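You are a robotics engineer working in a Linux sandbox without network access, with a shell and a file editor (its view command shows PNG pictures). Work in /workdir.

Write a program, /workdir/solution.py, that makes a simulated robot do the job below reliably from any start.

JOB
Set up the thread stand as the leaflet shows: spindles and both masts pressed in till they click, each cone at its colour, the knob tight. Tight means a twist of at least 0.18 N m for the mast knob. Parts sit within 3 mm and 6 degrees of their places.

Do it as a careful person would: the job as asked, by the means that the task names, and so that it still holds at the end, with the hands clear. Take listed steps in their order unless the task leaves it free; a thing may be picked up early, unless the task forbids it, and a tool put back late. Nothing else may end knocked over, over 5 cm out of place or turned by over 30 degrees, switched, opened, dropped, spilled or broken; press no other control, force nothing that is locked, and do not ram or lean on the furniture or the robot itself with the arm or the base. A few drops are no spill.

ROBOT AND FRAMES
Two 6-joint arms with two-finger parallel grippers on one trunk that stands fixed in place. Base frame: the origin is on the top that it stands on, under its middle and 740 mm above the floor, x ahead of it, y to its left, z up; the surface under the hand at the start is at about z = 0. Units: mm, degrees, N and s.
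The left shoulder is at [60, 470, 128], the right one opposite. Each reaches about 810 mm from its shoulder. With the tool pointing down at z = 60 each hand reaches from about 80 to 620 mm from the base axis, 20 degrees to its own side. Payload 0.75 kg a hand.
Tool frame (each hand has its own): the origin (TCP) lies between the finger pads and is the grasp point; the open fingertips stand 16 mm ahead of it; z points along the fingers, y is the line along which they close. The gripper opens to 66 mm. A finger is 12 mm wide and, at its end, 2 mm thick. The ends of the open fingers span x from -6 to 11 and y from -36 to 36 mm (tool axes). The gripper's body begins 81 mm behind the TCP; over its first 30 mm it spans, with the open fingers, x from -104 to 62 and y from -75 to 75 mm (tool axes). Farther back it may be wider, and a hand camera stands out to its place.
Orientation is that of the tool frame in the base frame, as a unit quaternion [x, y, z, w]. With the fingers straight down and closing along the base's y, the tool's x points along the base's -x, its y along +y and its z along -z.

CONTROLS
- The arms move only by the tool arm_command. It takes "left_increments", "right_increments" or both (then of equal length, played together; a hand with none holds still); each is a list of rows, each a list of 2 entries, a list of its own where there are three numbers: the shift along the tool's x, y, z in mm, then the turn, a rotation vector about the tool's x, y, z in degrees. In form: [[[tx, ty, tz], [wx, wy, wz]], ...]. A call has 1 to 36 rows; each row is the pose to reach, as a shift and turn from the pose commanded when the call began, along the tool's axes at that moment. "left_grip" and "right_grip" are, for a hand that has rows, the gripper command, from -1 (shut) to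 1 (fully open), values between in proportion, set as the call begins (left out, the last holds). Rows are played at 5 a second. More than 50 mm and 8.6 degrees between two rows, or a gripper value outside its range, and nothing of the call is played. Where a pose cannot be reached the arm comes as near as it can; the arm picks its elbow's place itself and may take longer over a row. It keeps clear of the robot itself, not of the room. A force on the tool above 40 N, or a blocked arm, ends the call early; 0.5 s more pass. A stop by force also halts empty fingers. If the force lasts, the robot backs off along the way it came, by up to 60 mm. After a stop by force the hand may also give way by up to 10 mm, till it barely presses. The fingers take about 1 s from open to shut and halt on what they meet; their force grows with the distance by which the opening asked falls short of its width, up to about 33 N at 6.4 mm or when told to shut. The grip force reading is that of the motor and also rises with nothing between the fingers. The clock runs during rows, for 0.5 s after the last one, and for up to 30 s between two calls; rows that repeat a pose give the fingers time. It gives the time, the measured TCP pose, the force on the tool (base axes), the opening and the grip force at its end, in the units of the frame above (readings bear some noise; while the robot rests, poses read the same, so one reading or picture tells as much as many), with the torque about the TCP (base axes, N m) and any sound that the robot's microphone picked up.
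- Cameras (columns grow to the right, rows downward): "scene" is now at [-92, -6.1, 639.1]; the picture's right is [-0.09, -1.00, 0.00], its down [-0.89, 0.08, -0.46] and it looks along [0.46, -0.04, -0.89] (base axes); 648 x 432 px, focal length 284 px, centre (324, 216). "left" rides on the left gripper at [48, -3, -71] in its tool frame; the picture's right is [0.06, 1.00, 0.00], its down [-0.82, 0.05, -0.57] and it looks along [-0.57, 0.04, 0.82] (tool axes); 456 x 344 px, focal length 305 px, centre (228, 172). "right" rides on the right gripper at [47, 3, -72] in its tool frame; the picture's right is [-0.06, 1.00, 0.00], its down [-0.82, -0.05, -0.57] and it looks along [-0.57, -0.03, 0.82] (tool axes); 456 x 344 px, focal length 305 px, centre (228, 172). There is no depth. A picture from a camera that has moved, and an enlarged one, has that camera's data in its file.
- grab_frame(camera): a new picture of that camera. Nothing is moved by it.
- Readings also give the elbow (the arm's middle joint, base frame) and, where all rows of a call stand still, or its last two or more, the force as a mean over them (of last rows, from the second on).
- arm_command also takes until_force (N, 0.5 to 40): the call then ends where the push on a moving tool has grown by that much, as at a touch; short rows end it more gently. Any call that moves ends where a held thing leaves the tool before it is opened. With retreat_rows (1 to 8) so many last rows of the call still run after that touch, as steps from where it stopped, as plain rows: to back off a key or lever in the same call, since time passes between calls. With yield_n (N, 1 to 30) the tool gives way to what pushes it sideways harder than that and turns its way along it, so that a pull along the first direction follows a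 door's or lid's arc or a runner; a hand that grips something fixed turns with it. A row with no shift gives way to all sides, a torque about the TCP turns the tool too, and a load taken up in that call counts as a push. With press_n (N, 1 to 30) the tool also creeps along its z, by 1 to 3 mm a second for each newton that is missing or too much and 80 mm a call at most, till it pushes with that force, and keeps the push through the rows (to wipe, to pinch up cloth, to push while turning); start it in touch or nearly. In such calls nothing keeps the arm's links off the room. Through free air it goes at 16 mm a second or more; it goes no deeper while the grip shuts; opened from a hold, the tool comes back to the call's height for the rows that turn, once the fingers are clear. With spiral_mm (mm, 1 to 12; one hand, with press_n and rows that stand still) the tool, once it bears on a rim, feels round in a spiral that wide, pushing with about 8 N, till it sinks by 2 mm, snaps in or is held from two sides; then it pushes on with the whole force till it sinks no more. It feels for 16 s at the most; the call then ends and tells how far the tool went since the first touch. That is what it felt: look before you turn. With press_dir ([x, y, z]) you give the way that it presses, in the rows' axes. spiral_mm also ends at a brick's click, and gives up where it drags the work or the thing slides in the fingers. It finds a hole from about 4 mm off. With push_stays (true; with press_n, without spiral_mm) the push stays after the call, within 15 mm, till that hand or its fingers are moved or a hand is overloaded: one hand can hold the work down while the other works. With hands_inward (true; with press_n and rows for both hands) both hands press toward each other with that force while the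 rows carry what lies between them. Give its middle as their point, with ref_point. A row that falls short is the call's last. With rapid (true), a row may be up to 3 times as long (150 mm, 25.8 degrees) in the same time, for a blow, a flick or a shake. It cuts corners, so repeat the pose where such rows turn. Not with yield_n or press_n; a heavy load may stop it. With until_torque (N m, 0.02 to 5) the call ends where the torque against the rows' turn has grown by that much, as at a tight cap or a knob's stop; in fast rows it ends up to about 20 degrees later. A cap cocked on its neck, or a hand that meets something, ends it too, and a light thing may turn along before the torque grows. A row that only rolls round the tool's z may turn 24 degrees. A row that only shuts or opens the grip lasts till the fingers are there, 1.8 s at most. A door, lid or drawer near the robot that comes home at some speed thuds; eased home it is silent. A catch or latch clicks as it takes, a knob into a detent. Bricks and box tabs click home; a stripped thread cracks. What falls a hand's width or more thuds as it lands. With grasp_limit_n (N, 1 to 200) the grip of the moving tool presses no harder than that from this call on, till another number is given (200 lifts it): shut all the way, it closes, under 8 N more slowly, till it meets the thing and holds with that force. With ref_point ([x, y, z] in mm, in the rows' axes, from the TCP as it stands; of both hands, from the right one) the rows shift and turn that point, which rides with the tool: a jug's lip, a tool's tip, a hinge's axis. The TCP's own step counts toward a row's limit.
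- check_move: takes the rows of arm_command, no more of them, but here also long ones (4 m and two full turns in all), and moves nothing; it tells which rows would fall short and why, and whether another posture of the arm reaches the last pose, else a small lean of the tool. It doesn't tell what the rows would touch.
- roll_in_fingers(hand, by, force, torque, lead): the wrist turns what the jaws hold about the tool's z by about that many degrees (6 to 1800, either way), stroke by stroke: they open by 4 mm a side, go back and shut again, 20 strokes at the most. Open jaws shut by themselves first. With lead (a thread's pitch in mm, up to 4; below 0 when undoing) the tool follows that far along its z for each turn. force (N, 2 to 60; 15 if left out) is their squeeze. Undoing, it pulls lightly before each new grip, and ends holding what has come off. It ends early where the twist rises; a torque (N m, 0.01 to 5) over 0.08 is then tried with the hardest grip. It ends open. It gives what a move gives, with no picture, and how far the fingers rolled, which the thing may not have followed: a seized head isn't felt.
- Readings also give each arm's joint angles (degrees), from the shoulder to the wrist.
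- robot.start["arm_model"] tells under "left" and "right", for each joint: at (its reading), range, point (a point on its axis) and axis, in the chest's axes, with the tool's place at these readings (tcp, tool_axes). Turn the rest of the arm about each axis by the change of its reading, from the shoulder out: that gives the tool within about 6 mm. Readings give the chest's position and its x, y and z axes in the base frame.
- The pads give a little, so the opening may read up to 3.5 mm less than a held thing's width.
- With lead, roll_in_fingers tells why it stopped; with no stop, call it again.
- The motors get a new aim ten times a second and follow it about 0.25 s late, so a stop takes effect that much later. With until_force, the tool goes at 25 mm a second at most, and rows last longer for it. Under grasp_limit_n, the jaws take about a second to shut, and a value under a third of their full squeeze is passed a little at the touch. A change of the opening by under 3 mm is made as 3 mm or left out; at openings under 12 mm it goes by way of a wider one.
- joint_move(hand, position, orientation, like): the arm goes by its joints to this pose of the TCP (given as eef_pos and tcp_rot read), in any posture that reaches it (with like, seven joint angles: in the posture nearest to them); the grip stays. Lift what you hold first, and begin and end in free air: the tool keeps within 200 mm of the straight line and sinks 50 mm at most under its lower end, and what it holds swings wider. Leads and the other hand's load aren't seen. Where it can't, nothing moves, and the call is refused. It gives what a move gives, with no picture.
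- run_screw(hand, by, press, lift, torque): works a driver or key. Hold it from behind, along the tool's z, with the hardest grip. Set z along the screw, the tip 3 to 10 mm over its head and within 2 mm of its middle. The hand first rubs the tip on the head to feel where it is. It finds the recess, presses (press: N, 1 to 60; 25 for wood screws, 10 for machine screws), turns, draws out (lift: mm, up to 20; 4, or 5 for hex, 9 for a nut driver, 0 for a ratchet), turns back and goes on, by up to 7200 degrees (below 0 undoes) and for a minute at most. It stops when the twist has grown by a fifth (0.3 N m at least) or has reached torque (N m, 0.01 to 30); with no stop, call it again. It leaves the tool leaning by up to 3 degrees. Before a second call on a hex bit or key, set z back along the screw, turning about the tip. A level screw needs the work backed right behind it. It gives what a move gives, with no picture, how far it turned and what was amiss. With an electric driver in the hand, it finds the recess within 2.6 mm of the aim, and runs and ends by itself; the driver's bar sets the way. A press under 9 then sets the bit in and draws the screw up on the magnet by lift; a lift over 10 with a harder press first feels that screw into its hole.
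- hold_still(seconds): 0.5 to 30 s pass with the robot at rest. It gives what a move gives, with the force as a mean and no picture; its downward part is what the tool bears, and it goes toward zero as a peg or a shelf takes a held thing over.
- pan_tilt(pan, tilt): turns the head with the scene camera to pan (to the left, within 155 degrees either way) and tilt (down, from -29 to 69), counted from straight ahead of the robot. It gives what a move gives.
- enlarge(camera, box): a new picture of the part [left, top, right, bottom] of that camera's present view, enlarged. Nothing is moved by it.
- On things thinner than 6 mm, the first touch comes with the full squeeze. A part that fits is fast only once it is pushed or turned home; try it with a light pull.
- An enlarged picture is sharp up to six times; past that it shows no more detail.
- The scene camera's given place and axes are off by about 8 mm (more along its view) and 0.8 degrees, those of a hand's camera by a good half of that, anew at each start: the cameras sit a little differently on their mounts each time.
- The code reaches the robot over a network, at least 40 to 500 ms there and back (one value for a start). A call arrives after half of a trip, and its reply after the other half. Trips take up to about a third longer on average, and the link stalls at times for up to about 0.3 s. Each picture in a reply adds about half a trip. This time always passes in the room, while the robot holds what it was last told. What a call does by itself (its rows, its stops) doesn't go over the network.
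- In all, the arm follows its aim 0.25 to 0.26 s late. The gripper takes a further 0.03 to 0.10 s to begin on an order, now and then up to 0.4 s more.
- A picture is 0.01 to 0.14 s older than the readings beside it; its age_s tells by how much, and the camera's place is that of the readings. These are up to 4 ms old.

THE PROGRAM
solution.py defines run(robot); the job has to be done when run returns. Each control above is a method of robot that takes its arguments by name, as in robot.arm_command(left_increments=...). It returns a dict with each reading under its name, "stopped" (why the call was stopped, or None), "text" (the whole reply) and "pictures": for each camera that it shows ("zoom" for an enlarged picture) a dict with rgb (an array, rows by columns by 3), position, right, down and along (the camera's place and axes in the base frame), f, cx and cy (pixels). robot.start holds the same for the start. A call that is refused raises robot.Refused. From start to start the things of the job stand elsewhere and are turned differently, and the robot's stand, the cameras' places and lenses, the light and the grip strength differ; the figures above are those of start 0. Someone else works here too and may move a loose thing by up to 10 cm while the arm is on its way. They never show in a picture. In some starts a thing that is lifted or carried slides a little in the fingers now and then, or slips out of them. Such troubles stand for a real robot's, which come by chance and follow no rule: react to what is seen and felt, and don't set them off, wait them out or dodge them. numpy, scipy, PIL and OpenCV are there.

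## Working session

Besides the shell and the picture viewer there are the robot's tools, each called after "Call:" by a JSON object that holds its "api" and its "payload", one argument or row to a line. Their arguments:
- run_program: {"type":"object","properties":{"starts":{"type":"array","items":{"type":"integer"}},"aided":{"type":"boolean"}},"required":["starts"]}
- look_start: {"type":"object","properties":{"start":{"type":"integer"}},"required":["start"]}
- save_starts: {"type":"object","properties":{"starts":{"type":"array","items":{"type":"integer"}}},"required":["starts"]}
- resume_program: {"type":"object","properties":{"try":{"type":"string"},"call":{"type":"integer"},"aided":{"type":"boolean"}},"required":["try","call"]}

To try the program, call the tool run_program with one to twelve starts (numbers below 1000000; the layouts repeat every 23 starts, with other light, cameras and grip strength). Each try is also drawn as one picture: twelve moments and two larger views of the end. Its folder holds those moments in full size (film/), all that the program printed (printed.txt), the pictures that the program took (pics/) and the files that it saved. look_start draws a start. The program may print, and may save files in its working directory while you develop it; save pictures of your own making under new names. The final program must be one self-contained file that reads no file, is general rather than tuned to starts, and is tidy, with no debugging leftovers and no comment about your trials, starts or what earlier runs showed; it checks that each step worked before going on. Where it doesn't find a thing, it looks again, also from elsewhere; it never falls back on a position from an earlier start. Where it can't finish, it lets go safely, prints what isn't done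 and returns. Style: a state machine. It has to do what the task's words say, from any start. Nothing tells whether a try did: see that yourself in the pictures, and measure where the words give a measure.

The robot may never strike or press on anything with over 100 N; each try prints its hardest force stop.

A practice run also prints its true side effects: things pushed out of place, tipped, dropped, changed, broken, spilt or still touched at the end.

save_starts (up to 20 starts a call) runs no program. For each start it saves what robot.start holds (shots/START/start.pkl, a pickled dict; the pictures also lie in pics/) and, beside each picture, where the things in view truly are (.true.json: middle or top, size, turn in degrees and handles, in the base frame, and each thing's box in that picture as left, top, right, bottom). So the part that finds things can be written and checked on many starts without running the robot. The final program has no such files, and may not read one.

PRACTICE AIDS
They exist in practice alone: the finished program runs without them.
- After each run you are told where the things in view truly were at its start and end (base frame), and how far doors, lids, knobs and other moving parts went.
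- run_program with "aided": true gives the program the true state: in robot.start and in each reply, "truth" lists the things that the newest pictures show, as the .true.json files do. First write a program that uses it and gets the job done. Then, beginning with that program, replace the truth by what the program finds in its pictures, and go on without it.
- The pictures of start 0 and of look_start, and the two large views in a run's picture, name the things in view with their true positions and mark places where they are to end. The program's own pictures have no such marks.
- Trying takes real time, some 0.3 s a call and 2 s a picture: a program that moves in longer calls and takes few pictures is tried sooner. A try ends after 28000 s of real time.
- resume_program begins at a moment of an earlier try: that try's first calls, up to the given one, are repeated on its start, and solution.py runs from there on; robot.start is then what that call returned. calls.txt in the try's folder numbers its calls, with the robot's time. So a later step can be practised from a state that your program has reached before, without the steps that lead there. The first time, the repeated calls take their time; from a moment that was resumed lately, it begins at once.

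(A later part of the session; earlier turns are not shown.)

```bash
cd /workdir && cat src/c_shapes.py src/d_rig.py src/e_arm.py
```

```text
# ---------------------------------------------------------------- the parts

# Each part's frame lies in the middle of its underside. The base's x runs along its row of seats.
SEATS = {"orange": -145.0, "teal": -60.0, "purple": 60.0, "yellow": 145.0}
SEAT_RADIUS, SEAT_TOP, PLATE_TOP, SOCKET_TOP = 28.0, 23.2, 11.3, 39.0
TAG_Y = -41.2


def base_shape(o):
    for x in SEATS.values():
        o.ring((x, 0, SEAT_TOP), SEAT_RADIUS, BRIGHT, 28)
        o.ring((x, 0, SEAT_TOP - 0.5), 3.64, DARK, 10, facing=(-0.3, 2))
        o.rectangle((x, TAG_Y, PLATE_TOP), (19.6, 7.1), ANY, 5)
    o.rectangle((0, -3.45, PLATE_TOP), (184.25, 48.05), BRIGHT, 9, near=False)
    o.rectangle((0, 0, SOCKET_TOP), (14.2, 14.2), BRIGHT, 6)
    o.rectangle((0, 0, SOCKET_TOP), (7.9, 7.9), DARK, 4)


def rack_shape(o):
    o.rectangle((0, 0, 25), (97, 20), RED, 5, near=False)
    o.rectangle((0, 0, 0), (97, 20), RED, 5, far=False)


def spindle_shape(o):
    o.ring((0, 0, 87), 3.5, NOT_GREEN, 20)
    o.ring((0, 0, 10), 5.8, ANY, 16, facing=(0.3, 2))
    o.flanks(5.8, 14, 5.8, 78, ANY, 12)


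def holder_shape(o):
    o.ring((0, 0, 32), 6.4, DARK, 16)
    o.ring((0, 0, 32), 13.2, DARK, 24, facing=(-2, -0.3))
    o.ring((0, 0, 32), 13.2, BRIGHT, 24, facing=(0, 2))
    o.ring((0, 0, 0), 24, DARK, 40, facing=(-0.2, 2))


def cone_shape(o):
    o.ring((0, 0, 95), 12.8, BRIGHT, 28, facing=(-2, 0))
    o.ring((0, 0, 95), 8.8, DARK, 24)
    o.ring((0, 0, 88), 12.8, BRIGHT, 28, facing=(0.5, 2))
    o.ring((0, 0, 83), 21.3, ANY, 32, facing=(-2, -0.5))
    o.ring((0, 0, 2), 29, ANY, 32, facing=(0.5, 2))
    o.flanks(29, 0, 21.3, 83, ANY, 14)


def mast_shape(o):
    o.rectangle((0, 0, 158), (4.7, 4.7), NOT_GREEN, 1.5)
    o.rectangle((0, 0, 141), (7.7, 7.7), NOT_GREEN, 2, far=False)
    o.post(7.7, 5, 141, ANY, 20)
    o.rectangle((0, 0, 0), (7.7, 7.7), ANY, 3, far=False)


def extension_shape(o):
    o.ring((0, 0, 115), 3, NOT_GREEN, 16, facing=(-2, 0))
    o.rectangle((0, 0, 104), (4.7, 4.7), ANY, 1.5, far=False)
    o.rectangle((0, 0, 90), (7.6, 7.6), NOT_GREEN, 2, far=False)
    o.post(7.6, 45, 90, ANY, 8)
    o.rectangle((0, 0, 0), (9.5, 9.5), DARK, 2.5, far=False)
    o.post(9.5, 0, 20, DARK, 5)


def bar_shape(o):
    o.rectangle((0, 0, 14), (160, 11.6), DARK, 6, near=False)
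    o.rectangle((0, 0, 0), (160, 11.6), DARK, 6, far=False)
    for x in SEATS.values():
        o.ring((x, 0, 14.7), 6.9, BRIGHT, 14)
        o.ring((x, 0, 14.7), 2.8, DARK, 8)


def knob_shape(o):
    o.ring((0, 0, 16), 15, RED, 32, facing=(-2, -0.1))
    o.ring((0, 0, 0.7), 15, RED, 32, facing=(0.2, 2))
    o.ring((0, 0, 18), 13.06, ANY, 32)


def finger_corners(opening, side):
    """A finger's corners as the hand's camera sees them, from its outer side round its tip."""
    corners = np.array([[15.97, 15.29, -20], [9.56, 1.22, 11.76], [6.7, -1.46, 11.76],
                        [0.68, -1.5, 11.33], [-9.71, 1.12, -20]])
    return (corners + [0, opening / 2, 0]) * [1, side, 1]


def open_fingers_shape(o):
    for side in (-1, 1):
        outer, tip, front, back, inner = finger_corners(66, side)
        o.line(tip, outer, (1, 0, 1), DARK, 20)
        o.line(front, back, (0, -side, 0), DARK, 8)
        o.line(back, inner, (0, -side, 0), DARK, 20)


def block(half_x, half_y, bottom, top, x=0.0, y=0.0, radius=0.0):
    """A solid: an upright box, widened all round by radius."""
    return x, y, half_x, half_y, radius, bottom, top


def rod(radius, bottom, top, x=0.0, y=0.0):
    return block(0, 0, bottom, top, x, y, radius)


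@functools.cache
def skin(solid, spacing=12.0):
    """Points all over a solid's sides."""
    x, y, half_x, half_y, radius, bottom, top = solid
    if radius:
        a = np.linspace(0, 2 * np.pi, max(8, int(7 * radius / spacing)), endpoint=False)
        rim = radius * np.c_[np.cos(a), np.sin(a)]
    else:
        xs, ys = (np.linspace(-h, h, int(2 * h / spacing) + 2) for h in (half_x, half_y))
        rim = np.array([(u, v) for u in xs for v in ys if abs(u) == half_x or abs(v) == half_y])
    heights = np.linspace(bottom, top, int((top - bottom) / (2 * spacing)) + 2)
    return np.array([(x + u, y + v, z) for z in heights for u, v in rim])


@dataclass(eq=False)
class Kind:
    """A kind of thing: how it looks, and for a part how it is held and where it goes."""

    name: str
    shape: object
    solids: tuple
    patch: tuple = None     # the solid that shows the thing's colour
    sides: int = 0          # turns about z that leave it the same; 0 for a round thing
    grip: float = 0.0       # height of the fingers' hold on it
    width: float = 0.0      # its width there
    tilt: float = 0.0       # the most that the hand may be tilted on it
    entry: float = 0.0      # its height over the table where it meets its place on the stand
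    seat: float = 0.0       # and where it is home

    def skin(self):
        return np.vstack([skin(solid) for solid in self.solids])

    @property
    def height(self):
        return max(solid[-1] for solid in self.solids)


BASE = Kind("base", base_shape,
            (block(185, 48.5, 0, PLATE_TOP, y=-3.5), block(14.2, 14.2, 0, SOCKET_TOP),
             *[rod(SEAT_RADIUS, 0, SEAT_TOP, x) for x in SEATS.values()]),
            patch=block(185, 48.5, 11, 12, y=-3.5), sides=1)
RACK = Kind("rack", rack_shape, (block(97, 20, 0, 25),), patch=block(97, 20, 5, 24), sides=2)
SPINDLE = Kind("spindle", spindle_shape, (rod(5.8, 0, 87),),
               grip=64, width=11.6, tilt=20 * DEG, entry=SEAT_TOP, seat=12.7)
HOLDER = Kind("cone holder", holder_shape, (rod(24, 0, 4), rod(17.5, 4, 32)), patch=rod(17, 2, 28),
              grip=13, width=34, tilt=30 * DEG, entry=99.7, seat=SEAT_TOP)
CONE = Kind("cone", cone_shape, (rod(29, 0, 30), rod(26.2, 30, 60), rod(23.5, 60, 83), rod(12.8, 83, 95)),
            patch=rod(23, 8, 70), grip=76, width=45, tilt=50 * DEG, entry=99.7, seat=26)
MAST = Kind("lower mast", mast_shape, (block(8, 8, 0, 141), block(5, 5, 141, 158)), sides=4,
            grip=125, width=15.5, tilt=20 * DEG, entry=SOCKET_TOP, seat=12)
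EXTENSION = Kind("mast extension", extension_shape,
                 (block(9.5, 9.5, 0, 24), block(7.8, 7.8, 24, 90), block(5, 5, 90, 104), rod(3, 104, 115)),
                 patch=rod(9, 2, 20), sides=4, grip=68, width=15.3, tilt=20 * DEG, entry=170, seat=151.5)
BAR = Kind("guide bar", bar_shape, (block(160, 11.6, 0, 14.7),), patch=block(160, 11.6, 7, 14), sides=2,
           grip=9.5, width=23.2, tilt=15 * DEG, entry=266.5, seat=241.5)
KNOB = Kind("knob", knob_shape, (rod(15, 0, 18),), patch=rod(14, 3, 17),
            grip=12, width=29, tilt=30 * DEG, entry=266.5, seat=261)

# Where the spindles and the lower mast stand in their rack, along it and up.
RACK_SLOTS = [(SPINDLE, x, 15.0) for x in (-77.0, -39.0, -1.0, 37.0)] + [(MAST, 77.0, 4.0)]


# ---------------------------------------------------------------- the hand

PAD = np.array([2.5, 0.0, 9.0])     # where the fingers hold a thing, in the tool's frame
TIPS = np.array([3.0, 0.0, 16.0])   # where the shut fingers end
RAIL = block(24, 56, -120, -78)     # the fingers slide along it


def finger_points(opening, side, back=-78.0):
    """Points all over a finger, from its tip to so far behind the TCP."""
    points = []
    for z in np.linspace(16, back, int((16 - back) / 12) + 1):
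        s = (16 - z) / 94
        for x, y in itertools.product(np.linspace(-2 - 26 * s, 9.5 + 18 * s, 2 + int(4 * s)),
                                      np.linspace(-1.5 + 7 * s, 1.5 + 40 * s, 2 + int(2.9 * s))):
            points.append((x, side * (opening / 2 + y), z))
    return np.array(points)


@functools.cache
def hand_points(opening):
    """Points all over the hand: fingers, rail, wrist, camera and the housing opposite it."""
    housing = [block(41, half, -145, -85, x=-65) for half in (24, 12)]
    body = [RAIL, block(12, 56, -120, -78), *housing, rod(34, -200, -120), block(20, 14, -95, -62, x=44)]
    return np.vstack([finger_points(opening, -1), finger_points(opening, 1), *map(skin, body)])


# ---------------------------------------------------------------- calibration

class Calibration:
    """Estimates how the cameras and joints differ from their readings, and where the base is.

    Every picture of the base or of the open fingers gives that thing's pose relative to
    the camera; one least-squares problem makes all of them agree.
    """

    SCENE = slice(0, 6)
    JOINTS = {"left": slice(6, 12), "right": slice(18, 24)}
    MOUNT = {"left": slice(12, 18), "right": slice(24, 30)}
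    PRIOR = np.r_[9, 9, 12, [0.8 * DEG] * 3,
                  np.tile(np.r_[np.array([1.2, 0.5, 0.5, 3, 2, 2]) * DEG, 4, 4, 4, [0.45 * DEG] * 3], 2)]
    NOISE = np.r_[0.3, 0.3, 0.4, [0.08 * DEG] * 3]

    def __init__(self, start):
        self.x = np.zeros(len(self.PRIOR))
        self.sightings = []
        self.reported_mount = {hand: inv(read_pose(start, hand)) @ View(start["pictures"][hand], hand).reported
                               for hand in HANDS}

    def offsets(self, hand):
        return self.x[self.JOINTS[hand]]

    def mount(self, hand, x=None):
        return self.reported_mount[hand] @ nudge((self.x if x is None else x)[self.MOUNT[hand]])

    def camera(self, name, reported, x=None):
        """The true pose of a camera that reports this one."""
        x = self.x if x is None else x
        if name == "scene":
            return reported @ nudge(x[self.SCENE])
        q = inverse(name, reported @ inv(self.reported_mount[name]))
        return forward(name, q + x[self.JOINTS[name]]) @ self.mount(name, x)

    def base(self):
        return flat(*self.x[-3:])

    def base_has_moved(self, guess):
        self.x = np.r_[self.x, guess[:2, 3], yaw_of(guess)]

    def misfit(self, x, name, reported, index, camera_in_thing, weights):
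        if index is None:
            thing_in_camera = inv(self.mount(name, x))
        else:
            thing_in_camera = inv(self.camera(name, reported, x)) @ flat(*x[index:index + 3])
        return weights @ twist(camera_in_thing @ thing_in_camera)

    def add(self, view, fit, of_base=True):
        H = fit.information
        H = H - H @ np.linalg.solve(H + np.diag(self.NOISE ** -2), H)
        values, vectors = np.linalg.eigh(H)
        weights = (vectors * np.sqrt(np.maximum(values, 0))).T
        name, index = view.camera, len(self.x) - 3
        sighting = (name, view.reported, index if of_base else None, inv(fit.pose) @ view.pose, weights)
        own = np.r_[self.SCENE] if name == "scene" else np.r_[self.JOINTS[name], self.MOUNT[name]]
        columns = np.r_[own, index:index + 3]
        slopes = [self.misfit(self.x + dx, *sighting) - self.misfit(self.x, *sighting)
                  for dx in 1e-5 * np.eye(len(self.x))[columns]]
        self.sightings.append((sighting, columns, np.transpose(slopes) / 1e-5))
        self.solve()

    def solve(self):
        n = len(self.PRIOR)
        prior = np.r_[self.PRIOR, np.tile([100, 100, 1], (len(self.x) - n) // 3)] ** -2.0
        for round_ in range(6):
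            H, g = np.diag(prior), np.r_[prior[:n] * self.x[:n], np.zeros(len(self.x) - n)]
            for sighting, columns, J in self.sightings:
                r = self.misfit(self.x, *sighting)
                weight = 1 / np.sqrt(1 + r @ r / 16) if round_ else 1
                H[np.ix_(columns, columns)] += weight * J.T @ J
                g[columns] += weight * J.T @ r
            self.x = self.x - np.linalg.solve(H, g)
        self.residuals = np.array([norm(self.misfit(self.x, *s[0])) for s in self.sightings]).round(1)  #DEV


def read_pose(reading, hand):
    return pose(reading[hand + "_eef_pos"], Rotation.from_quat(reading[hand + "_tcp_rot"]).as_matrix())


# ---------------------------------------------------------------- the robot

class Rig:
    """The robot with its latest readings and its calibration."""

    def __init__(self, robot):
        self.robot, self.reading, self.clicks = robot, robot.start, 0
        self.calibration = Calibration(robot.start)
        self.arms = {hand: Arm(self, hand) for hand in HANDS}

    def call(self, control, **arguments):
        try:
            reply = getattr(self.robot, control)(**arguments)
        except self.robot.Refused as refusal:
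            raise Setback(f"{control} was refused: {refusal}")
        if "left_eef_pos" in reply:
            self.reading = reply
        self.clicks += "snap" in str(reply.get("heard"))
        self.calls = getattr(self, "calls", 0) + 1  #DEV
        more = [l for l in reply["text"].split("\n") if not l.startswith(("left_", "right_", "chest", "head", "time", "left joints", "right joints", "stops so far"))]  #DEV
        if more and control not in ("grab_frame", "enlarge"): log("      #%d" % self.calls, control, more)  #DEV
        return reply

    def view(self, picture, camera):
        view = View(picture, camera)
        view.pose = self.calibration.camera(camera, view.reported)
        view.number = self.calls  #DEV
        return view

    def overview(self):
        """A sharp picture of the whole table, put together from six enlarged ones."""
        tiles = [[self.call("enlarge", camera="scene", box=[left, top, left + 216, top + 144])["pictures"]["zoom"]
                  for left in (0, 216, 432)] for top in (60, 204)]
        rgb = np.vstack([np.hstack([tile["rgb"] for tile in row]) for row in tiles])
        return self.view({**tiles[0][0], "rgb": rgb}, "scene")


class Arm:
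    """Moves a hand to true poses, allowing for its joints' offsets, sag and friction."""

    STIFFNESS = np.array([200, 350, 350, 100, 150, 50]) * 1000.0    # of the joints, N mm per radian

    def __init__(self, rig, hand):
        self.rig, self.hand = rig, hand
        self.resync(0)

    def read(self, what):
        return self.rig.reading[f"{self.hand}_{what}"]

    def read_joints(self):
        return inverse(self.hand, read_pose(self.rig.reading, self.hand))

    def pose(self):
        return forward(self.hand, self.read_joints() + self.rig.calibration.offsets(self.hand))

    def opening(self):
        return self.read("gripper_width")

    def look(self):
        view = self.rig.view(self.rig.call("grab_frame", camera=self.hand)["pictures"][self.hand], self.hand)
        for side in (-1, 1):
            view.hide(apply(self.pose(), finger_points(self.opening(), side, back=-60)), margin=1.0)
        return view

    def trailing(self):
        """For each joint, how far (-1 to 1) the aim has gone into the friction's dead band."""
        q = self.read_joints()
        sag, band = joint_friction(self.hand, q)
        return np.clip((self.aim - q - sag) / band, -1, 1)

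    def aims(self, poses):
        """The joint aims that make the hand pass through these poses, and the last trailing."""
        q, trailing, aims = self.read_joints(), self.trailing(), []
        for T in poses:
            wanted = inverse(self.hand, T)
            if wanted is None:
                raise Setback("a pose is out of reach")
            wanted = wanted - self.rig.calibration.offsets(self.hand)
            trailing = np.clip(trailing + (wanted - q) / (0.03 * DEG), -1, 1)
            q = wanted
            sag, band = joint_friction(self.hand, q)
            aims.append(q + sag + band * trailing)
        return aims, trailing

    def lead(self, force):
        """How far the aim has to lead the joints for the hand to push with this force."""
        q = self.read_joints()
        moves = [forward(self.hand, q + dq)[:3, 3] - forward(self.hand, q)[:3, 3] for dq in 1e-5 * np.eye(6)]
        return np.array(moves) / 1e-5 @ force / self.STIFFNESS

    def command(self, aims, opening=None, **options):
        """Plays joint aims in one call; tells why it was stopped, if it was."""
        to_start = inv(forward(self.hand, self.aim))
        rows = [twist(to_start @ forward(self.hand, aim)) for aim in aims]
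        options[self.hand + "_increments"] = [[r[:3].tolist(), (r[3:] / DEG).tolist()] for r in rows]
        if opening is not None:
            options[self.hand + "_grip"] = float(np.clip(opening / 33 - 1, -1, 1))
        stopped = self.rig.call("arm_command", **options)["stopped"]
        TRACE.append((self.hand, self.aim, np.array(aims), self.read_joints(), self.read("wrist_force") + self.read("moment"), stopped, self.opening(), self.rig.calls))  #DEV
        self.aim = self.read_joints() if stopped else aims[-1]
        return stopped

    def play(self, aims, opening=None):
        """Plays any number of joint aims, with more between them where a step is too long for a row."""
        rows = [self.aim]
        for aim in aims:
            step = twist(inv(forward(self.hand, rows[-1])) @ forward(self.hand, aim))
            n = int(max(norm(step[:3]) / 46, norm(step[3:]) / (8 * DEG))) + 1
            rows += list(np.linspace(rows[-1], aim, n + 1)[1:])
        for some in np.array_split(rows[1:] + rows[-1:], (len(rows) + 35) // 36):
            stopped = self.command(some, opening)
            if stopped:
                raise Setback(f"the {self.hand} arm was stopped: {stopped}")

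    def resync(self, trailing):
        q = self.read_joints()
        sag, band = joint_friction(self.hand, q)
        self.aim = q + sag + band * trailing

    def glide(self, *route, step=15.0, opening=None):
        """Goes through the poses of a route in straight lines."""
        poses = [T for A, B in zip((self.pose(), *route), route) for T in straight(A, B, step)]
        before = self.read_joints()
        aims, trailing = self.aims(poses)
        self.play(aims, opening)
        went_along = (self.read_joints() - before) * trailing > 0.05 * DEG
        self.resync(np.where(went_along, trailing, self.trailing()))
        if step < 15: log("      glide", self.pose()[:3, 3] - poses[-1][:3, 3], (rotvec(self.pose() @ inv(poses[-1])) / DEG).round(1), "z %.1f" % poses[-1][2, 3], self.read("wrist_force"))  #DEV

    def ease(self, T, hops, back=UP):
        """Comes to T from one side in hops, each of which corrects the error of the one before."""
        for hop in hops:
            self.glide(shifted(T, back * hop), step=6)

    def relax(self):
        """Takes the push off the hand where it stands."""
        q = self.read_joints()
        self.play(np.linspace(self.aim, q + joint_friction(self.hand, q)[0], 4)[1:])

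    def set_opening(self, opening):
        self.play([self.aim] * 3, opening)
        log("      opening", opening, self.opening(), self.read("gripper_force"))  #DEV
        return self.opening()

    def press(self, forces=(12, 18, 23, 27, 31, 34, 36, 38, 39)):
        """Pushes down harder and harder until there is a click; tells whether there was."""
        clicks, start = self.rig.clicks, self.pose()
        for force in forces:
            strayed = (self.pose() - start)[:3, 3]
            wanted = (np.array(self.read("wrist_force")) - UP * force) * (0.4, 0.4, 1) - strayed * (1, 1, 0)
            aims = np.linspace(self.aim, self.aim + self.lead(wanted), 5)[[1, 2, 3, 4, 4, 4]]
            stopped = self.command(aims)
            log("      press", force, self.pose()[:3, 3] - start[:3, 3], "F", self.read("wrist_force"))  #DEV
            if stopped or self.rig.clicks > clicks or norm(self.pose()[:3, 3] - start[:3, 3]) > 14:
                break
        self.relax()
        return self.rig.clicks > clicks

    def haul(self, poses, force):
        """Passes through poses against about this force, leaning in by as much more as the hand lags."""
        aims, lean = self.aims(poses)[0], self.lead(force)
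        for i in range(0, len(poses), 3):
            self.play([aim + lean for aim in aims[i:i + 3]])
            lean += 0.7 * (inverse(self.hand, poses[i:i + 3][-1]) - inverse(self.hand, self.pose()))
            log("      haul", self.pose()[:3, 3] - poses[i:i + 3][-1][:3, 3], lean / DEG, self.read("wrist_force"), self.opening())  #DEV
        self.relax()

    def roll(self, to, step, **options):
        """Turns the last joint alone; tells why it was stopped, if it was."""
        end = np.r_[self.aim[:5], to]
        stopped = self.command(np.linspace(self.aim, end, int(abs(to - self.aim[5]) / step) + 2)[1:], **options)
        self.aim = np.r_[end[:5], self.aim[5]]
        log("      roll", (self.read_joints()[5] / DEG).round(1), "lag %.1f" % ((self.aim[5] - self.read_joints()[5]) / DEG), self.pose()[:3, 3], "F", self.read("wrist_force"), "M", self.read("moment"), self.opening())  #DEV
        return stopped
```

```bash
cd /workdir && cat src/f_world.py
```

```text
# ---------------------------------------------------------------- what is where

# The robot's own fixed parts: the camera's pole and the two shoulders.
ROBOT = Kind("robot", None, (rod(55, 0, 15), rod(42, 0, 700, x=-5), *[
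    solid for x, y, _ in SHOULDER.values()
    for solid in (rod(108, 0, 22, x, y), rod(72, 0, 85, x, y), rod(55, 0, 170, x, y))]))

CELL = 3.0
GRID = np.stack(np.meshgrid(np.arange(-60, 780, CELL), np.arange(-630, 630, CELL), indexing="ij"), -1)


def level(z):
    """The grid of cells over the table, at height z."""
    return np.dstack([GRID, np.full(GRID.shape[:2], float(z))])


def cells(points):
    index = np.clip(np.round((points[..., :2] - GRID[0, 0]) / CELL), 0, np.array(GRID.shape[:2]) - 1).astype(int)
    return index[..., 0], index[..., 1]


def outside(solid, points):
    """How far points lie outside a solid, seen from above."""
    x, y, half_x, half_y, radius = solid[:5]
    return norm(np.maximum(np.abs(points[..., :2] - (x, y)) - (half_x, half_y), 0)) - radius


@dataclass(eq=False)
class Thing:
    kind: Kind
    pose: np.ndarray
    colour: str = None
    slot: tuple = None      # its place in the rack
    seat: float = None      # where along the base it has been fitted
    home: bool = False      # whether it has been pressed home or tightened there

    def __str__(self):
        return f"{self.colour} cone" if self.kind is CONE else self.kind.name

    def same(self, other):
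        return self is other or (other is not None and self.slot is not None and self.slot == other.slot)

    def share(self, view, colour):
        """How much of the thing's body has this colour in a view; NaN if it is out of view."""
        x, y, half_x, half_y, radius, bottom, top = self.kind.patch
        inner = skin((x, y, 0.6 * half_x, 0.6 * half_y, 0.6 * radius, bottom, top), 6.0)
        seen, hit = view.shows(colour, apply(self.pose, inner))
        return hit.sum() / seen.sum() if seen.mean() > 0.3 else np.nan

    def is_gone(self, view):
        return self.kind.patch is not None and self.share(view, "table") > 0.6

    def hide_in(self, view):
        for solid in self.kind.solids:
            points = apply(self.pose, skin(solid))
            view.hide(points, points[:, 2].max() - 2)


def candidates(view, kind, colour, count, taken):
    """The likeliest poses of a thing of this colour standing on the table, with their scores."""
    heights = np.linspace(*kind.patch[-2:], 3)
    body = np.mean([view.shows(colour, level(z))[1] for z in heights], 0).astype("f4")
    table = np.max([view.shows("table", level(z))[1] for z in (0, *heights[1:])], 0).astype("f4")
    body[taken] = 0
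    half = int((norm(np.array(kind.patch[2:4])) + kind.patch[4] + 25) / CELL)
    around = np.dstack(np.mgrid[-half:half + 1, -half:half + 1]) * CELL
    yaws = [0.0] if kind.patch[4] else np.arange(0, 180, 4) * DEG
    scores = []
    for yaw in yaws:
        away = outside(kind.patch, around @ rot_z(yaw)[:2, :2])
        within, halo = (away <= 0).astype("f4"), ((away > 8) & (away < 20)).astype("f4")
        share = [cv2.filter2D(image, -1, kernel / kernel.sum(), borderType=cv2.BORDER_CONSTANT)
                 for image, kernel in ((body, within), (table, halo))]
        scores.append(share[0] * share[1])
    score, yaw, found = np.max(scores, 0), np.take(yaws, np.argmax(scores, 0)), []
    for _ in range(count):
        best = np.unravel_index(score.argmax(), score.shape)
        found.append((flat(*GRID[best], yaw[best]), score[best]))
        score[footprint(found[-1][0], [kind.patch], 25)] = 0
    return found


def footprint(T, solids, margin):
    """The cells that these solids cover at pose T."""
    mask = np.zeros(GRID.shape[:2], "u1")
    for solid in solids:
        cv2.fillConvexPoly(mask, cv2.convexHull(np.c_[cells(apply(T, skin(solid)))[::-1]].astype("i4")), 1)
    return distance_to(mask) <= margin


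def distance_to(mask):
    return cv2.distanceTransform((mask == 0).astype("u1"), cv2.DIST_L2, 5) * CELL


def fit_standing(view, kind, guess, shift=6.0, slack=0.0):
    """Fits a thing that stands on the table; slack allows for an uncalibrated camera."""
    yaws = {BASE: (0, 180), EXTENSION: (0, 22, 45, 67)}.get(kind, (0,))
    loose = spread(shift, 12 * slack, DEG * slack, 0.2 if kind is EXTENSION else 0.05 * bool(kind.sides))
    return max((Fit([view], kind.shape, guess @ flat(0, 0, yaw * DEG), loose) for yaw in yaws),
               key=lambda fit: fit.quality)


class World:
    """The things on the table as last seen, the parts fitted so far, and where there is room."""

    WANTED = [(BAR, "black", 1), *[(CONE, colour, 1) for colour in SEATS],
              (HOLDER, "black", 4), (KNOB, "red", 1), (EXTENSION, "black", 1)]

    def __init__(self):
        self.base = self.rack = None
        self.loose, self.fitted, self.slots = [], [], None
        self.bare = self.wall_distance = None

    def racked(self):
        return [Thing(kind, self.rack.pose @ pose((x, 0, z)), slot=(kind, x, z)) for kind, x, z in self.slots]

    def things(self):
        return [self.base, self.rack, *self.racked(), *self.loose, *self.fitted]

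    def obstacles(self, without=None):
        return Obstacles([t for t in self.things() if not t.same(without)], self.wall_distance)

    def take(self, thing):
        self.slots = [slot for slot in self.slots if slot != thing.slot]
        self.loose = [t for t in self.loose if t is not thing]
        self.bare |= footprint(thing.pose, thing.kind.solids, 10) & (thing.slot is None)
        thing.slot = None

    def put(self, thing):
        (self.loose if thing.seat is None else self.fitted).append(thing)

    def move_base(self, T):
        for thing in self.fitted:
            thing.pose = T @ inv(self.base.pose) @ thing.pose
        self.base.pose = T

    def survey(self, view):
        """Finds everything in a picture of the whole table."""
        self.find_base(view)
        self.find_rack(view)
        self.bare = view.shows("table", level(0))[1]
        if self.wall_distance is None:
            self.find_walls(view)
        self.find_loose(view)

    def find_base(self, view):
        if self.base:
            for thing in self.fitted:
                thing.hide_in(view)
            fit = Fit([view], base_shape, self.base.pose, spread(5, yaw=0.03))
            view.cover[:] = -np.inf
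            if fit.quality > 0.6:
                if norm(fit.pose - self.base.pose)[:2].max() > 3:
                    self.move_base(fit.pose)
                return
        guess, score = candidates(view, BASE, "white", 1, self.taken([]))[0]
        fit = fit_standing(view, BASE, guess, slack=not self.base)
        log("base", score, fit.quality, fit.pose[:3, 3])  #DEV
        if score < 0.3 or fit.quality < 0.4:
            raise Setback("the base was not found")
        self.base = self.base or Thing(BASE, np.eye(4), "white")
        self.move_base(flat(*view.on_plane(view.project(apply(fit.pose, UP * 20)), 20)[:2], yaw_of(fit.pose)))

    def find_rack(self, view):
        guess, score = candidates(view, RACK, "wood", 1, self.taken([self.base]))[0]
        if score < 0.4:
            if self.rack is None:
                raise Setback("the rack was not found")
            return
        ways = [fit_standing(view, RACK, guess).pose @ flat(0, 0, yaw) for yaw in (0, np.pi)]
        if self.rack is None:
            self.slots = list(RACK_SLOTS)
            _, x, z = RACK_SLOTS[-1]
            merits = [search(view, mast_shape, T @ pose((x, 0, z)), (8, 8, 0, 0, 0, 0), step=1.5)[1] for T in ways]
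            log("rack ways", merits)  #DEV
        else:
            merits = [T[:3, 0] @ self.rack.pose[:3, 0] for T in ways]
        self.rack = Thing(RACK, ways[np.argmax(merits)], "wood")

    def find_walls(self, view):
        """Whatever is pale and large beyond the parts is a wall or the leaflet's stand."""
        pale = view.shows("white", level(0))[1] & (GRID[..., 0] > 380) & (GRID[..., 1] > -250)
        pale &= ~footprint(self.base.pose, BASE.solids, 35)
        pale = distance_to(distance_to(~pale) > 18) <= 18
        pale = distance_to(distance_to(pale) > 70) > 70
        self.wall_distance = distance_to(np.maximum.accumulate(pale, 0))

    def taken(self, things):
        return np.any([footprint(t.pose, t.kind.solids, 5) for t in (Thing(ROBOT, np.eye(4)), *things)], 0)

    def find_loose(self, view):
        """Brings the loose parts up to date; one that is not seen stays unless its place is bare."""
        found, taken = [], self.taken([self.base, self.rack])
        for kind, colour, count in self.WANTED:
            count -= sum(t.kind is kind and t.colour == colour for t in self.fitted)
            seen = []
            for guess, score in candidates(view, kind, colour, count + 1, taken) if count else ():
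                fit = fit_standing(view, kind, guess)
                if score > (0.62 if colour == "black" else 0.3) and fit.quality > 0.45:
                    seen.append((score * fit.quality, Thing(kind, fit.pose, colour)))
            log("   seen", kind.name, colour, [(round(float(s), 2), t.pose[:2, 3].round().tolist()) for s, t in seen])  #DEV
            seen = [thing for _, thing in sorted(seen, key=lambda s: -s[0])]
            seen += [t for t in self.loose if t.kind is kind and t.colour == colour and not t.is_gone(view)
                     and all(gap(t.pose, other.pose) > 35 for other in seen)]
            found += seen[:count]
            taken |= self.taken(seen[:count])
        self.loose = found


class Obstacles:
    """Tells how far points are from the robot's fixed parts, the walls and some things."""

    LEAN = 0.4      # the leaflet leans back, which leaves more room higher up

    def __init__(self, things, wall_distance):
        self.wall_distance = wall_distance
        solids = [(t.pose @ pose((x, y, (bottom + top) / 2)), (half_x, half_y, (top - bottom) / 2), radius)
                  for t in (Thing(ROBOT, np.eye(4)), *things)
                  for x, y, half_x, half_y, radius, bottom, top in t.kind.solids]
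        self.frames, self.half, self.radius = (np.array(column, "f4") for column in zip(*solids))
        self.extent = (np.abs(self.frames[:, :3, :3]) @ self.half[..., None])[..., 0] + self.radius[:, None]

    def clearance(self, points, enough=50.0):
        low, high = points.min(0), points.max(0)
        near = (np.abs(self.frames[:, :3, 3] - (low + high) / 2) < self.extent + (high - low) / 2 + enough).all(1)
        frames, half = self.frames[near], self.half[near, None]
        d = np.maximum(np.abs((points.astype("f4") - frames[:, None, :3, 3]) @ frames[:, :3, :3]) - half, 0)
        side = np.hypot(d[..., 0], d[..., 1]) - self.radius[near, None]
        solids = np.where(d[..., 2] > 0, np.hypot(np.maximum(side, 0), d[..., 2]), side).min(initial=enough)
        return min(solids, self.wall_distance[cells(points - points[:, 2:] * (self.LEAN, 0, 0))].min() - 3)
```

```bash
cd /workdir && cat src/g_plan.py
```

```text
# ---------------------------------------------------------------- planning hand moves

WALL_Y = 505.0                      # a wall stands close behind the left shoulder
SHOULDER_ROOM = 116.0               # the controller keeps the hand this far from its shoulder
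PARK = {"left": tool_down((330, 440, 300), -10 * DEG), "right": tool_down((300, -450, 290), 10 * DEG)}
HOVER = 14.0                        # how far above its place a carried part waits for a last look
HEADINGS = np.arange(24) * 15 * DEG
TILTS = np.array([0, 10, 20, -15, 30, -30, 40, -40, 50]) * DEG


def clearance(hand, T, opening, obstacles, load=None):
    """How near the arm comes to anything with its tool at T; far below zero if it cannot be there."""
    q = inverse(hand, T)
    if joint_margin(q) < 0:
        return -100.0
    corner, elbow, wrist, _ = links(hand, q)
    if corner[1] > WALL_Y:
        return -100.0
    points = apply(T, hand_points(round(opening)))
    if load is not None:
        points = np.vstack([points, apply(T, load)])
    forearm = obstacles.clearance(np.linspace(elbow, wrist, 10), 90) - 38
    rail = apply(T, skin(RAIL))
    shoulder = (norm(rail[:, :2] - SHOULDER[hand][:2]) + np.maximum(rail[:, 2] - 200, 0)).min() - SHOULDER_ROOM
    return min(obstacles.clearance(points), forearm, shoulder, 3 * points[:, 2].min() + 4)


def strain(hand, T):
    """A cost for joints near the ends of their ranges."""
    room = joint_room(inverse(hand, T)) / DEG
    return float(np.sum(np.maximum(1 - room / (20, 10, 30, 40, 20, 50, 12), 0) ** 2 * (1, 1, 3, 1, 1, 1, 2)))


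def find_route(hand, A, B, opening, obstacles, load=None, margin=16.0):
    """Poses to pass through from A to B that keep clear of everything; a load stays upright."""
    ends = [(T, clearance(hand, T, opening, obstacles, load)) for T in (A, B)]

    def needed(T):
        return min(margin, *[start - 1.5 + 0.15 * norm(T[:3, 3] - end[:3, 3]) for end, start in ends])

    def passable(P, Q):
        poses = between(P, Q, np.linspace(0, 1, int(effort(P, Q) / 16) + 2))
        joints = [inverse(hand, T) for T in poses]
        if any(q is None for q in joints) or np.abs(np.diff(joints, axis=0)).max() > 25 * DEG:
            return False
        order = np.argsort(np.arange(len(poses)) * 0.618 % 1)[::-1]
        return all(clearance(hand, poses[i], opening, obstacles, load) >= needed(poses[i]) for i in order)

    def ways_up(T):
        ways = [shifted(T, UP * rise) for rise in (20, 45, 80, 130, 190)]
        return [T] + list(itertools.takewhile(lambda P: passable(T, P), ways))

    if passable(A, B):
        return [B]
    starts, goals = ways_up(A), ways_up(B)
    for P, Q in sorted(itertools.product(starts, goals), key=lambda ends: ends[0][2, 3] + ends[1][2, 3]):
        if (abs(P[2, 3] - Q[2, 3]) < 60 or P is starts[-1] or Q is goals[-1]) and passable(P, Q):
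            return [P, Q, B]
    random = np.random.default_rng(0)
    trees = [[[A, P] for P in starts[-2:]], [[B, Q] for Q in goals[-2:]]]
    for attempt in range(400):
        middle = between(A, B, [random.uniform()])[0]
        scatter = min(40 + 2 * attempt, 160)
        R = rot_z(random.uniform(-np.pi, np.pi) * min(0.2 + attempt / 40, 1)) @ middle[:3, :3]
        if load is None and attempt % 2:
            R = tool_down((0, 0, 0), heading_of(pose(R=R)))[:3, :3]
        via = pose([*(middle[:2, 3] + random.normal(0, scatter, 2)), random.uniform(150, 370)], R)
        if clearance(hand, via, opening, obstacles, load) < margin:
            continue
        joined = []
        for tree in trees:
            nearest = sorted(tree, key=lambda way: length(way + [via]))[:4]
            joined.append(next((way for way in nearest if passable(way[-1], via)), None))
            if joined[-1]:
                tree.append(joined[-1] + [via])
        if all(joined):
            return joined[0][1:] + [via] + joined[1][::-1]
    raise Setback(f"the {hand} hand found no clear way")


def length(poses):
    return sum(effort(P, Q) for P, Q in zip(poses, poses[1:]))


def holding(kind, spin, tilt):
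    """The tool's pose in a part's frame when it holds the part."""
    T = tool_down((0, 0, 0), spin, tilt)
    return shifted(T, UP * kind.grip - apply(T, PAD))


def wide_for(kind):
    return min(kind.width + 20, 62)


def backed(T, by):
    """The tool drawn back along its own axis."""
    return T @ pose((0, 0, -by))


def stand_off(kind):
    """How far the hand stays back from a part to look at it."""
    return kind.height - kind.grip + 28


def best_spin(hand, kind, P, tilt, rise, obstacles, extra=None):
    """The best way round to hold a part at P, open, back off and be higher by rise; (cost, spin)."""
    best = (np.inf, None)
    if norm(P[:2, 3] - SHOULDER[hand][:2]) > 605 + 200 * abs(np.sin(tilt)):
        return best
    for spin in np.arange(kind.sides) * 2 * np.pi / kind.sides if kind.sides else HEADINGS:
        T = P @ holding(kind, spin, tilt)
        poses = [T, backed(T, stand_off(kind)), shifted(T, UP * rise)]
        if min(joint_margin(inverse(hand, S)) for S in poses) < 2 * DEG:
            continue
        cost = max(strain(hand, S) for S in poses) + (extra(T) if extra else 0)
        if cost < best[0]:
            room = min(clearance(hand, S, wide_for(kind), obstacles) for S in poses)
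            cost += max(1 - room / 20, 0) ** 2 * 3 if room > 4 else np.inf
            best = min(best, (cost, spin), key=lambda b: b[0])
    return best


@dataclass
class Carry:
    """One hand takes a thing and sets it down at goal: on the stand at seat, else on the table."""

    thing: Thing
    goal: np.ndarray
    seat: float
    hand: str
    tilt: float
    pick_spin: float
    place_spin: float
    cost: float

    def rise_at_pick(self):
        return 35 if self.thing.slot else 20

    def rise_at_goal(self):
        return HOVER + (0 if self.seat is None else self.thing.kind.entry - self.thing.kind.seat)


def plan_carry(thing, goal, seat, obstacles):
    """The best way for one hand to carry a thing to goal; None if there is none."""
    kind, best = thing.kind, None
    for tilt, hand in itertools.product(TILTS[np.abs(TILTS) <= kind.tilt + 1e-6], HANDS):
        carry = Carry(thing, goal, seat, hand, tilt, 0, 0, (tilt / (30 * DEG)) ** 2)
        if best and best.cost < carry.cost:
            continue
        cost, carry.place_spin = best_spin(hand, kind, goal, tilt, carry.rise_at_goal(), obstacles)
        if cost < np.inf:
            roll = inverse(hand, goal @ holding(kind, carry.place_spin, tilt))[5]
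            more, carry.pick_spin = best_spin(hand, kind, thing.pose, tilt, carry.rise_at_pick(), obstacles,
                                              lambda T: 0.05 * abs(inverse(hand, T)[5] - roll))
            carry.cost += cost + more
            if carry.cost < (best.cost if best else np.inf):
                best = carry
    return best


def plan_press(point, obstacles, preferred):
    """The best hand and tool pose to press straight down on a point with the fingertips."""
    options = []
    for hand, tilt, heading in itertools.product(HANDS, TILTS[:3], HEADINGS):
        T = tool_down((0, 0, 0), heading, tilt)
        T = shifted(T, point - apply(T, TIPS))
        above = shifted(T, UP * 14)
        if joint_margin(inverse(hand, above)) > 2 * DEG and joint_margin(inverse(hand, T)) > 2 * DEG:
            out = T[:2, 3] - SHOULDER[hand][:2]
            askew = abs(wrap(heading - np.arctan2(out[1], out[0])))
            cost = strain(hand, above) + (tilt / (20 * DEG)) ** 2 + 0.2 * askew + (hand != preferred)
            options.append((cost, hand, T))
    for _, hand, T in sorted(options, key=lambda option: option[0]):
        if clearance(hand, T, 20, obstacles) > 7:
            return hand, T
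    raise Setback("no hand can press there")


def plan_looks(hand, targets, obstacles, count, margin):
    """Tool poses, as unlike each other as may be, from which the hand's camera sees the targets."""
    random, options = np.random.default_rng(1), []
    for _ in range(400):
        T = tool_down((0, 0, 0), random.uniform(-np.pi, np.pi), random.uniform(-20, 35) * DEG)
        sight = np.array([48, 0, -71]) + np.array([-0.42, 0, 0.91]) * random.uniform(210, 330)
        T = shifted(T, targets[random.integers(len(targets))] - apply(T, sight))
        q = inverse(hand, T)
        if joint_margin(q) > 10 * DEG and abs(q[5]) < 125 * DEG and clearance(hand, T, 66, obstacles) > margin:
            options.append((q, T))
    if not options:
        return []
    joints = np.array([q for q, _ in options]) * (2, 1, 1, 1, 1, 0.5)
    chosen = [norm(joints - joints.mean(0)).argmin()]
    while len(chosen) < min(count, len(options)):
        chosen.append(np.min([norm(joints - joints[i]) for i in chosen], 0).argmax())
    return [options[i][1] for i in chosen[:1] + sorted(chosen[1:], key=lambda i: joints[i, 5])]


# ---------------------------------------------------------------- planning the job

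ORDER = (SPINDLE, HOLDER, CONE, MAST, EXTENSION, BAR, KNOB)


def seats_for(kind):
    return list(SEATS.values()) if kind in ORDER[:3] else [0.0]


def seated(kind, base, seat):
    return base @ pose((seat, 0, kind.seat))


def obstacles_when(world, thing, base):
    """The obstacles there will be when it is this part's turn, with the base at this pose."""
    turn_of = ORDER.index(thing.kind)
    fitted = [Thing(kind, seated(kind, base, seat)) for kind in ORDER[:turn_of] for seat in seats_for(kind)]
    fitted += [Thing(t.kind, seated(t.kind, base, t.seat)) for t in world.fitted if t.kind is thing.kind]
    waiting = [t for t in world.racked() + world.loose if ORDER.index(t.kind) >= turn_of and not t.same(thing)]
    return fitted + [Thing(BASE, base), world.rack], waiting


def can_be_fitted(world, thing, at, base):
    """Whether one hand will be able to take a part from at straight to its place."""
    stand, waiting = obstacles_when(world, thing, base)
    seat = max(free_seats(world, thing), key=lambda x: norm(apply(base, (x, 0, 0)) - SHOULDER["right"]))
    obstacles = Obstacles(stand + waiting, world.wall_distance)
    carry = plan_carry(Thing(thing.kind, at), seated(thing.kind, base, seat), seat, obstacles)
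    return carry is not None and carry.cost < 5


def spots_for(world, thing, keep_out):
    """Poses on the bare table with room for a part all round."""
    blocked = ~(world.bare | footprint(thing.pose, thing.kind.solids, 30))
    blocked = distance_to(distance_to(~blocked) > 5) <= 5
    blocked |= keep_out | (world.wall_distance < 40) | (GRID[..., 0] < 10) | (np.abs(GRID[..., 1]) > 540)
    for other in [Thing(ROBOT, np.eye(4))] + world.things():
        if not other.same(thing):
            blocked |= footprint(other.pose, other.kind.solids, 8)
    room = distance_to(blocked)
    _, _, half_x, half_y, radius = thing.kind.solids[0][:5]
    points = GRID[::5, ::5].reshape(-1, 2)
    spine = np.linspace(-half_x, half_x, 21)[:, None] if thing.kind is BAR else np.zeros((1, 1))
    for yaw in np.arange(0, 180, 15) * DEG if thing.kind.sides else (0.0,):
        spare = room[cells(points[:, None] + spine * rot_z(yaw)[:2, 0])].min(1) - 1.3 * half_y - radius
        for point, extra in zip(points[spare > 10], spare[spare > 10]):
            yield flat(*point, yaw), extra


def plan_set_aside(world, thing, base, keep_out, only_useful=False):
    """A carry to a spot on the table from which the part can be fitted when its turn comes."""
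    seat = SEATS[thing.colour] if thing.kind is CONE else 0.0
    stand = Thing(BASE, base)
    takers = [hand for hand in HANDS if norm(apply(base, (seat, 0, 0))[:2] - SHOULDER[hand][:2]) < 590] or HANDS
    givers = [hand for hand in HANDS if norm(thing.pose[:2, 3] - SHOULDER[hand][:2]) < 660] or HANDS

    def cost(spot):
        T, spare = spot
        reach = {hand: norm(T[:2, 3] - SHOULDER[hand][:2]) for hand in HANDS}
        far = sum(min(max(reach[hand] - 500, 280 - reach[hand], 0) for hand in hands) for hands in (givers, takers))
        return (far / 40 + max(35 - spare, 0) / 12 + gap(T, thing.pose) / 400
                + max(elbow_room(thing.kind) + 15 - distance_from_row(stand.pose, T), 0) / 8)

    obstacles, tried, fallback = world.obstacles(thing), [], None
    for T, _ in sorted(spots_for(world, thing, keep_out), key=cost):
        if len(tried) < 40 and all(gap(T, S) + 100 * abs(wrap(yaw_of(T) - yaw_of(S), np.pi)) > 35 for S in tried):
            tried.append(T)
            carry = plan_carry(thing, T, None, obstacles)
            if carry and carry.cost < 5:
                if can_be_fitted(world, thing, T, base):
                    return carry
                fallback = fallback or carry
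    return None if only_useful else fallback


def distance_from_row(base, T):
    return outside(block(145, 0, 0, 0), apply(inv(base), T[:3, 3]))


def elbow_room(kind):
    """How far a loose part has to be from the row of seats for the hand to get at it."""
    return {BAR: 100, KNOB: 90, CONE: 85}.get(kind, 75)


# ---------------------------------------------------------------- planning where the base goes

GYRATION = 170.0    # how the base's friction resists turning, against sliding
DETOURS = [(1, 0), (1, -25 * DEG), (1, 25 * DEG), (0.5, 0), (0.6, -50 * DEG), (0.6, 50 * DEG)]


def pulled(base, seat, to, steps):
    """The poses that the base passes through when the seat at one end is pulled straight to a point."""
    poses = [base]
    step = (to - apply(base, (seat, 0, 0))[:2]) / steps
    for _ in range(steps):
        lever = poses[-1][:2, 1] * seat / GYRATION
        slide = np.linalg.solve(np.eye(2) + np.outer(lever, lever), step)
        poses.append(flat(*(poses[-1][:2, 3] + slide), yaw_of(poses[-1]) + lever @ slide / GYRATION))
    return poses


@dataclass
class Pull:
    """A hand grips an end seat of the base, its fingers one behind the other, and slides it."""

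    hand: str
    grip: np.ndarray    # the tool's pose in the base's frame
    poses: list         # the base's poses on the way


def plan_pull(base, seat, to, obstacles):
    way = to - apply(base, (seat, 0, 0))[:2]
    poses = pulled(base, seat, to, int(norm(way) / 12) + 1)
    if min(obstacles.fixed.clearance(apply(B, skin(BASE.solids[0]))) for B in poses[1:]) < obstacles.gap:
        return None
    options = []
    for hand, side, tilt in itertools.product(HANDS, (-1, 1), (0, 15 * DEG)):
        T = tool_down((0, 0, 0), np.arctan2(way[1], way[0]) + side * np.pi / 2 - yaw_of(poses[len(poses) // 2]), tilt)
        grip = shifted(T, (seat, 0, SEAT_TOP - 0.5) - apply(T, PAD))
        tools = [backed(poses[0] @ grip, 45), poses[0] @ grip, poses[-1] @ grip, backed(poses[-1] @ grip, 30)]
        if min(joint_margin(inverse(hand, S)) for S in tools) > 6 * DEG:
            options.append((max(strain(hand, S) for S in tools) + 4 * tilt, hand, grip))
    for _, hand, grip in sorted(options, key=lambda option: option[0]):
        if min(clearance(hand, B @ grip, 66, obstacles.tall) for B in poses[::-2] + poses[:1]) > 8:
            return Pull(hand, grip, poses)
    return None


def workable(base, slack=0.0):
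    """Whether the right hand can turn the knob and reach every seat with the base here."""
    reach = norm(apply(base, [(x, 0, 0) for x in (0, -145, 145)])[:, :2] - SHOULDER["right"][:2])
    return (reach[0] < 444 + slack and reach[1:].max() < 582 + slack and norm(base[:2, 3]) > 195 - slack
            and apply(base, skin(BASE.solids[0], 200.0))[:, 0].min() > 10 - slack)


def plan_pulls(base, goal, obstacles):
    """Pulls at the two ends in turn that bring the base near goal; None if they don't."""
    pulls = []
    for _ in range(6):
        errors = {seat: apply(goal, (seat, 0, 0))[:2] - apply(base, (seat, 0, 0))[:2] for seat in (-145.0, 145.0)}
        if max(map(norm, errors.values())) < 25 and workable(base, 6):
            return pulls
        pull = None
        for seat, (share, veer) in itertools.product(sorted(errors, key=lambda x: -norm(errors[x])), DETOURS):
            way = rot_z(veer)[:2, :2] @ errors[seat]
            way *= share * min(1, 130 / (abs(way @ base[:2, 1]) + 1), 200 / (norm(way) + 1))
            if not pull and norm(way) > (8 if (share, veer) == DETOURS[0] else 35):
                pull = plan_pull(base, seat, apply(base, (seat, 0, 0))[:2] + way, obstacles)
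        if not pull:
            return None
        pulls.append(pull)
        base = pull.poses[-1]
    return None


class Move:
    """A plan to bring the base to goal: the pulls, and the loose parts that are in the way."""

    def __init__(self, world, goal):
        self.goal, self.cost = goal, np.inf
        self.fixed = Obstacles([world.rack], world.wall_distance)
        self.tall = Obstacles([world.rack, *world.racked()], world.wall_distance)
        self.gap = min(14, self.fixed.clearance(apply(world.base.pose, skin(BASE.solids[0]))) - 2)
        self.pulls = plan_pulls(world.base.pose, goal, self)
        if self.pulls is None:
            return
        self.poses = [B for pull in self.pulls for B in pull.poses[1:]]
        self.end = self.poses[-1] if self.poses else world.base.pose
        self.in_the_way = [t for t in world.loose if self.is_hindered_by(t, world)]
        self.cost = (sum(0.4 + length(pull.poses) / 400 for pull in self.pulls) + len(self.in_the_way)
                     + working_cost(self.end[None])[0])

    def is_hindered_by(self, thing, world):
        if not self.pulls:
            return False
        points = apply(thing.pose, skin(thing.kind.solids[0]))
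        nearest = [outside(BASE.solids[0], apply(inv(B), points)).min() for B in [world.base.pose] + self.poses]
        if min(nearest[1:]) < min(15, nearest[0] - 2) or distance_from_row(self.end, thing.pose) < elbow_room(thing.kind):
            return True
        alone = Obstacles([thing], world.wall_distance)
        return thing.kind.height > 50 and any(
            clearance(pull.hand, B @ pull.grip, 66, alone) < 8 for pull in self.pulls for B in pull.poses[::2])

    def swept(self):
        return np.any([footprint(B, BASE.solids[:1], 12) for B in self.poses], 0)


def working_cost(bases):
    """For each pose of the base, a cost for the long reaches and hand-overs that it needs."""
    seats = bases[:, None, :2, 3] + np.array(list(SEATS.values()))[:, None] * bases[:, None, :2, 0]
    left, right = (norm(seats - SHOULDER[hand][:2]) for hand in HANDS)
    near_pole = np.maximum(170 - norm(seats).min(1), 0) / 50
    return np.clip((left - 540) / 110, 0, 1).sum(1) * 0.7 + (np.maximum(right - 530, 0) / 70).sum(1) + near_pole


def plan_move(world):
    """The cheapest Move to a pose where the arms can do the whole job."""
    now = world.base.pose
    goals = np.array([flat(*(SHOULDER["right"][:2] + reach * rot_z(bearing)[:2, 0]), yaw_of(now) + turned)
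                      for reach in (440, 425, 410) for bearing in np.arange(40, 82, 2) * DEG
                      for turned in np.arange(-70, 71, 5) * DEG])
    goals = goals[[workable(goal) for goal in goals]]

    def nearest(thing):
        points = apply(thing.pose, skin(thing.kind.solids[0], 20.0))
        return outside(BASE.solids[0], (points - goals[:, None, :3, 3]) @ goals[:, :3, :3]).min(1)
    ends = np.array([(-145, 0, 0, 1), (145, 0, 0, 1)]).T
    costs = working_cost(goals) + norm(((goals - now) @ ends).transpose(0, 2, 1)).sum(1) / 250
    costs += sum(nearest(thing) < 20 for thing in world.loose)
    costs[(nearest(world.rack) < 20) | (nearest(Thing(ROBOT, np.eye(4))) < 20)] = np.inf
    moves = []
    for i in np.argsort(costs)[:np.isfinite(costs).sum()]:
        move = Move(world, goals[i])
        moves += [move] if move.pulls is not None else []
        if len(moves) == 40:
            break
    if not moves:
        raise Setback("there is no way to slide the base within reach")
    return min(moves, key=lambda move: move.cost)


# ---------------------------------------------------------------- what to do next

def due(world):
    """The kind of part that the leaflet has next; None once all are fitted."""
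    return next((kind for kind in ORDER if sum(t.kind is kind for t in world.fitted) < len(seats_for(kind))), None)


def free_seats(world, thing):
    taken = [t.seat for t in world.fitted if t.kind is thing.kind]
    seats = [SEATS[thing.colour]] if thing.kind is CONE else seats_for(thing.kind)
    return [seat for seat in seats if seat not in taken]


def plan_fitting(world, things):
    """A carry that fits one of these parts, or else one that brings it where the other hand can."""
    base, options = world.base.pose, []
    for thing in things:
        shoulder = SHOULDER["left" if thing.pose[1, 3] > 100 else "right"]
        reach, seat = max((norm((apply(base, (x, 0, 0)) - shoulder)[:2]), x) for x in free_seats(world, thing))
        options.append((-round(reach), thing.slot[1] if thing.slot else gap(thing.pose, base), seat, thing))
    options.sort(key=lambda option: option[:2])
    for limit in (5, np.inf):
        for _, _, seat, thing in options:
            obstacles = world.obstacles(thing)
            carry = plan_carry(thing, seated(thing.kind, base, seat), seat, obstacles)
            if not (carry and carry.cost < limit) and thing.kind.patch:
                carry = plan_set_aside(world, thing, base, False, only_useful=limit < np.inf)
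            if carry and carry.cost < limit:
                return carry
    raise Setback(f"no hand can get the {things[0]} to its place")
```

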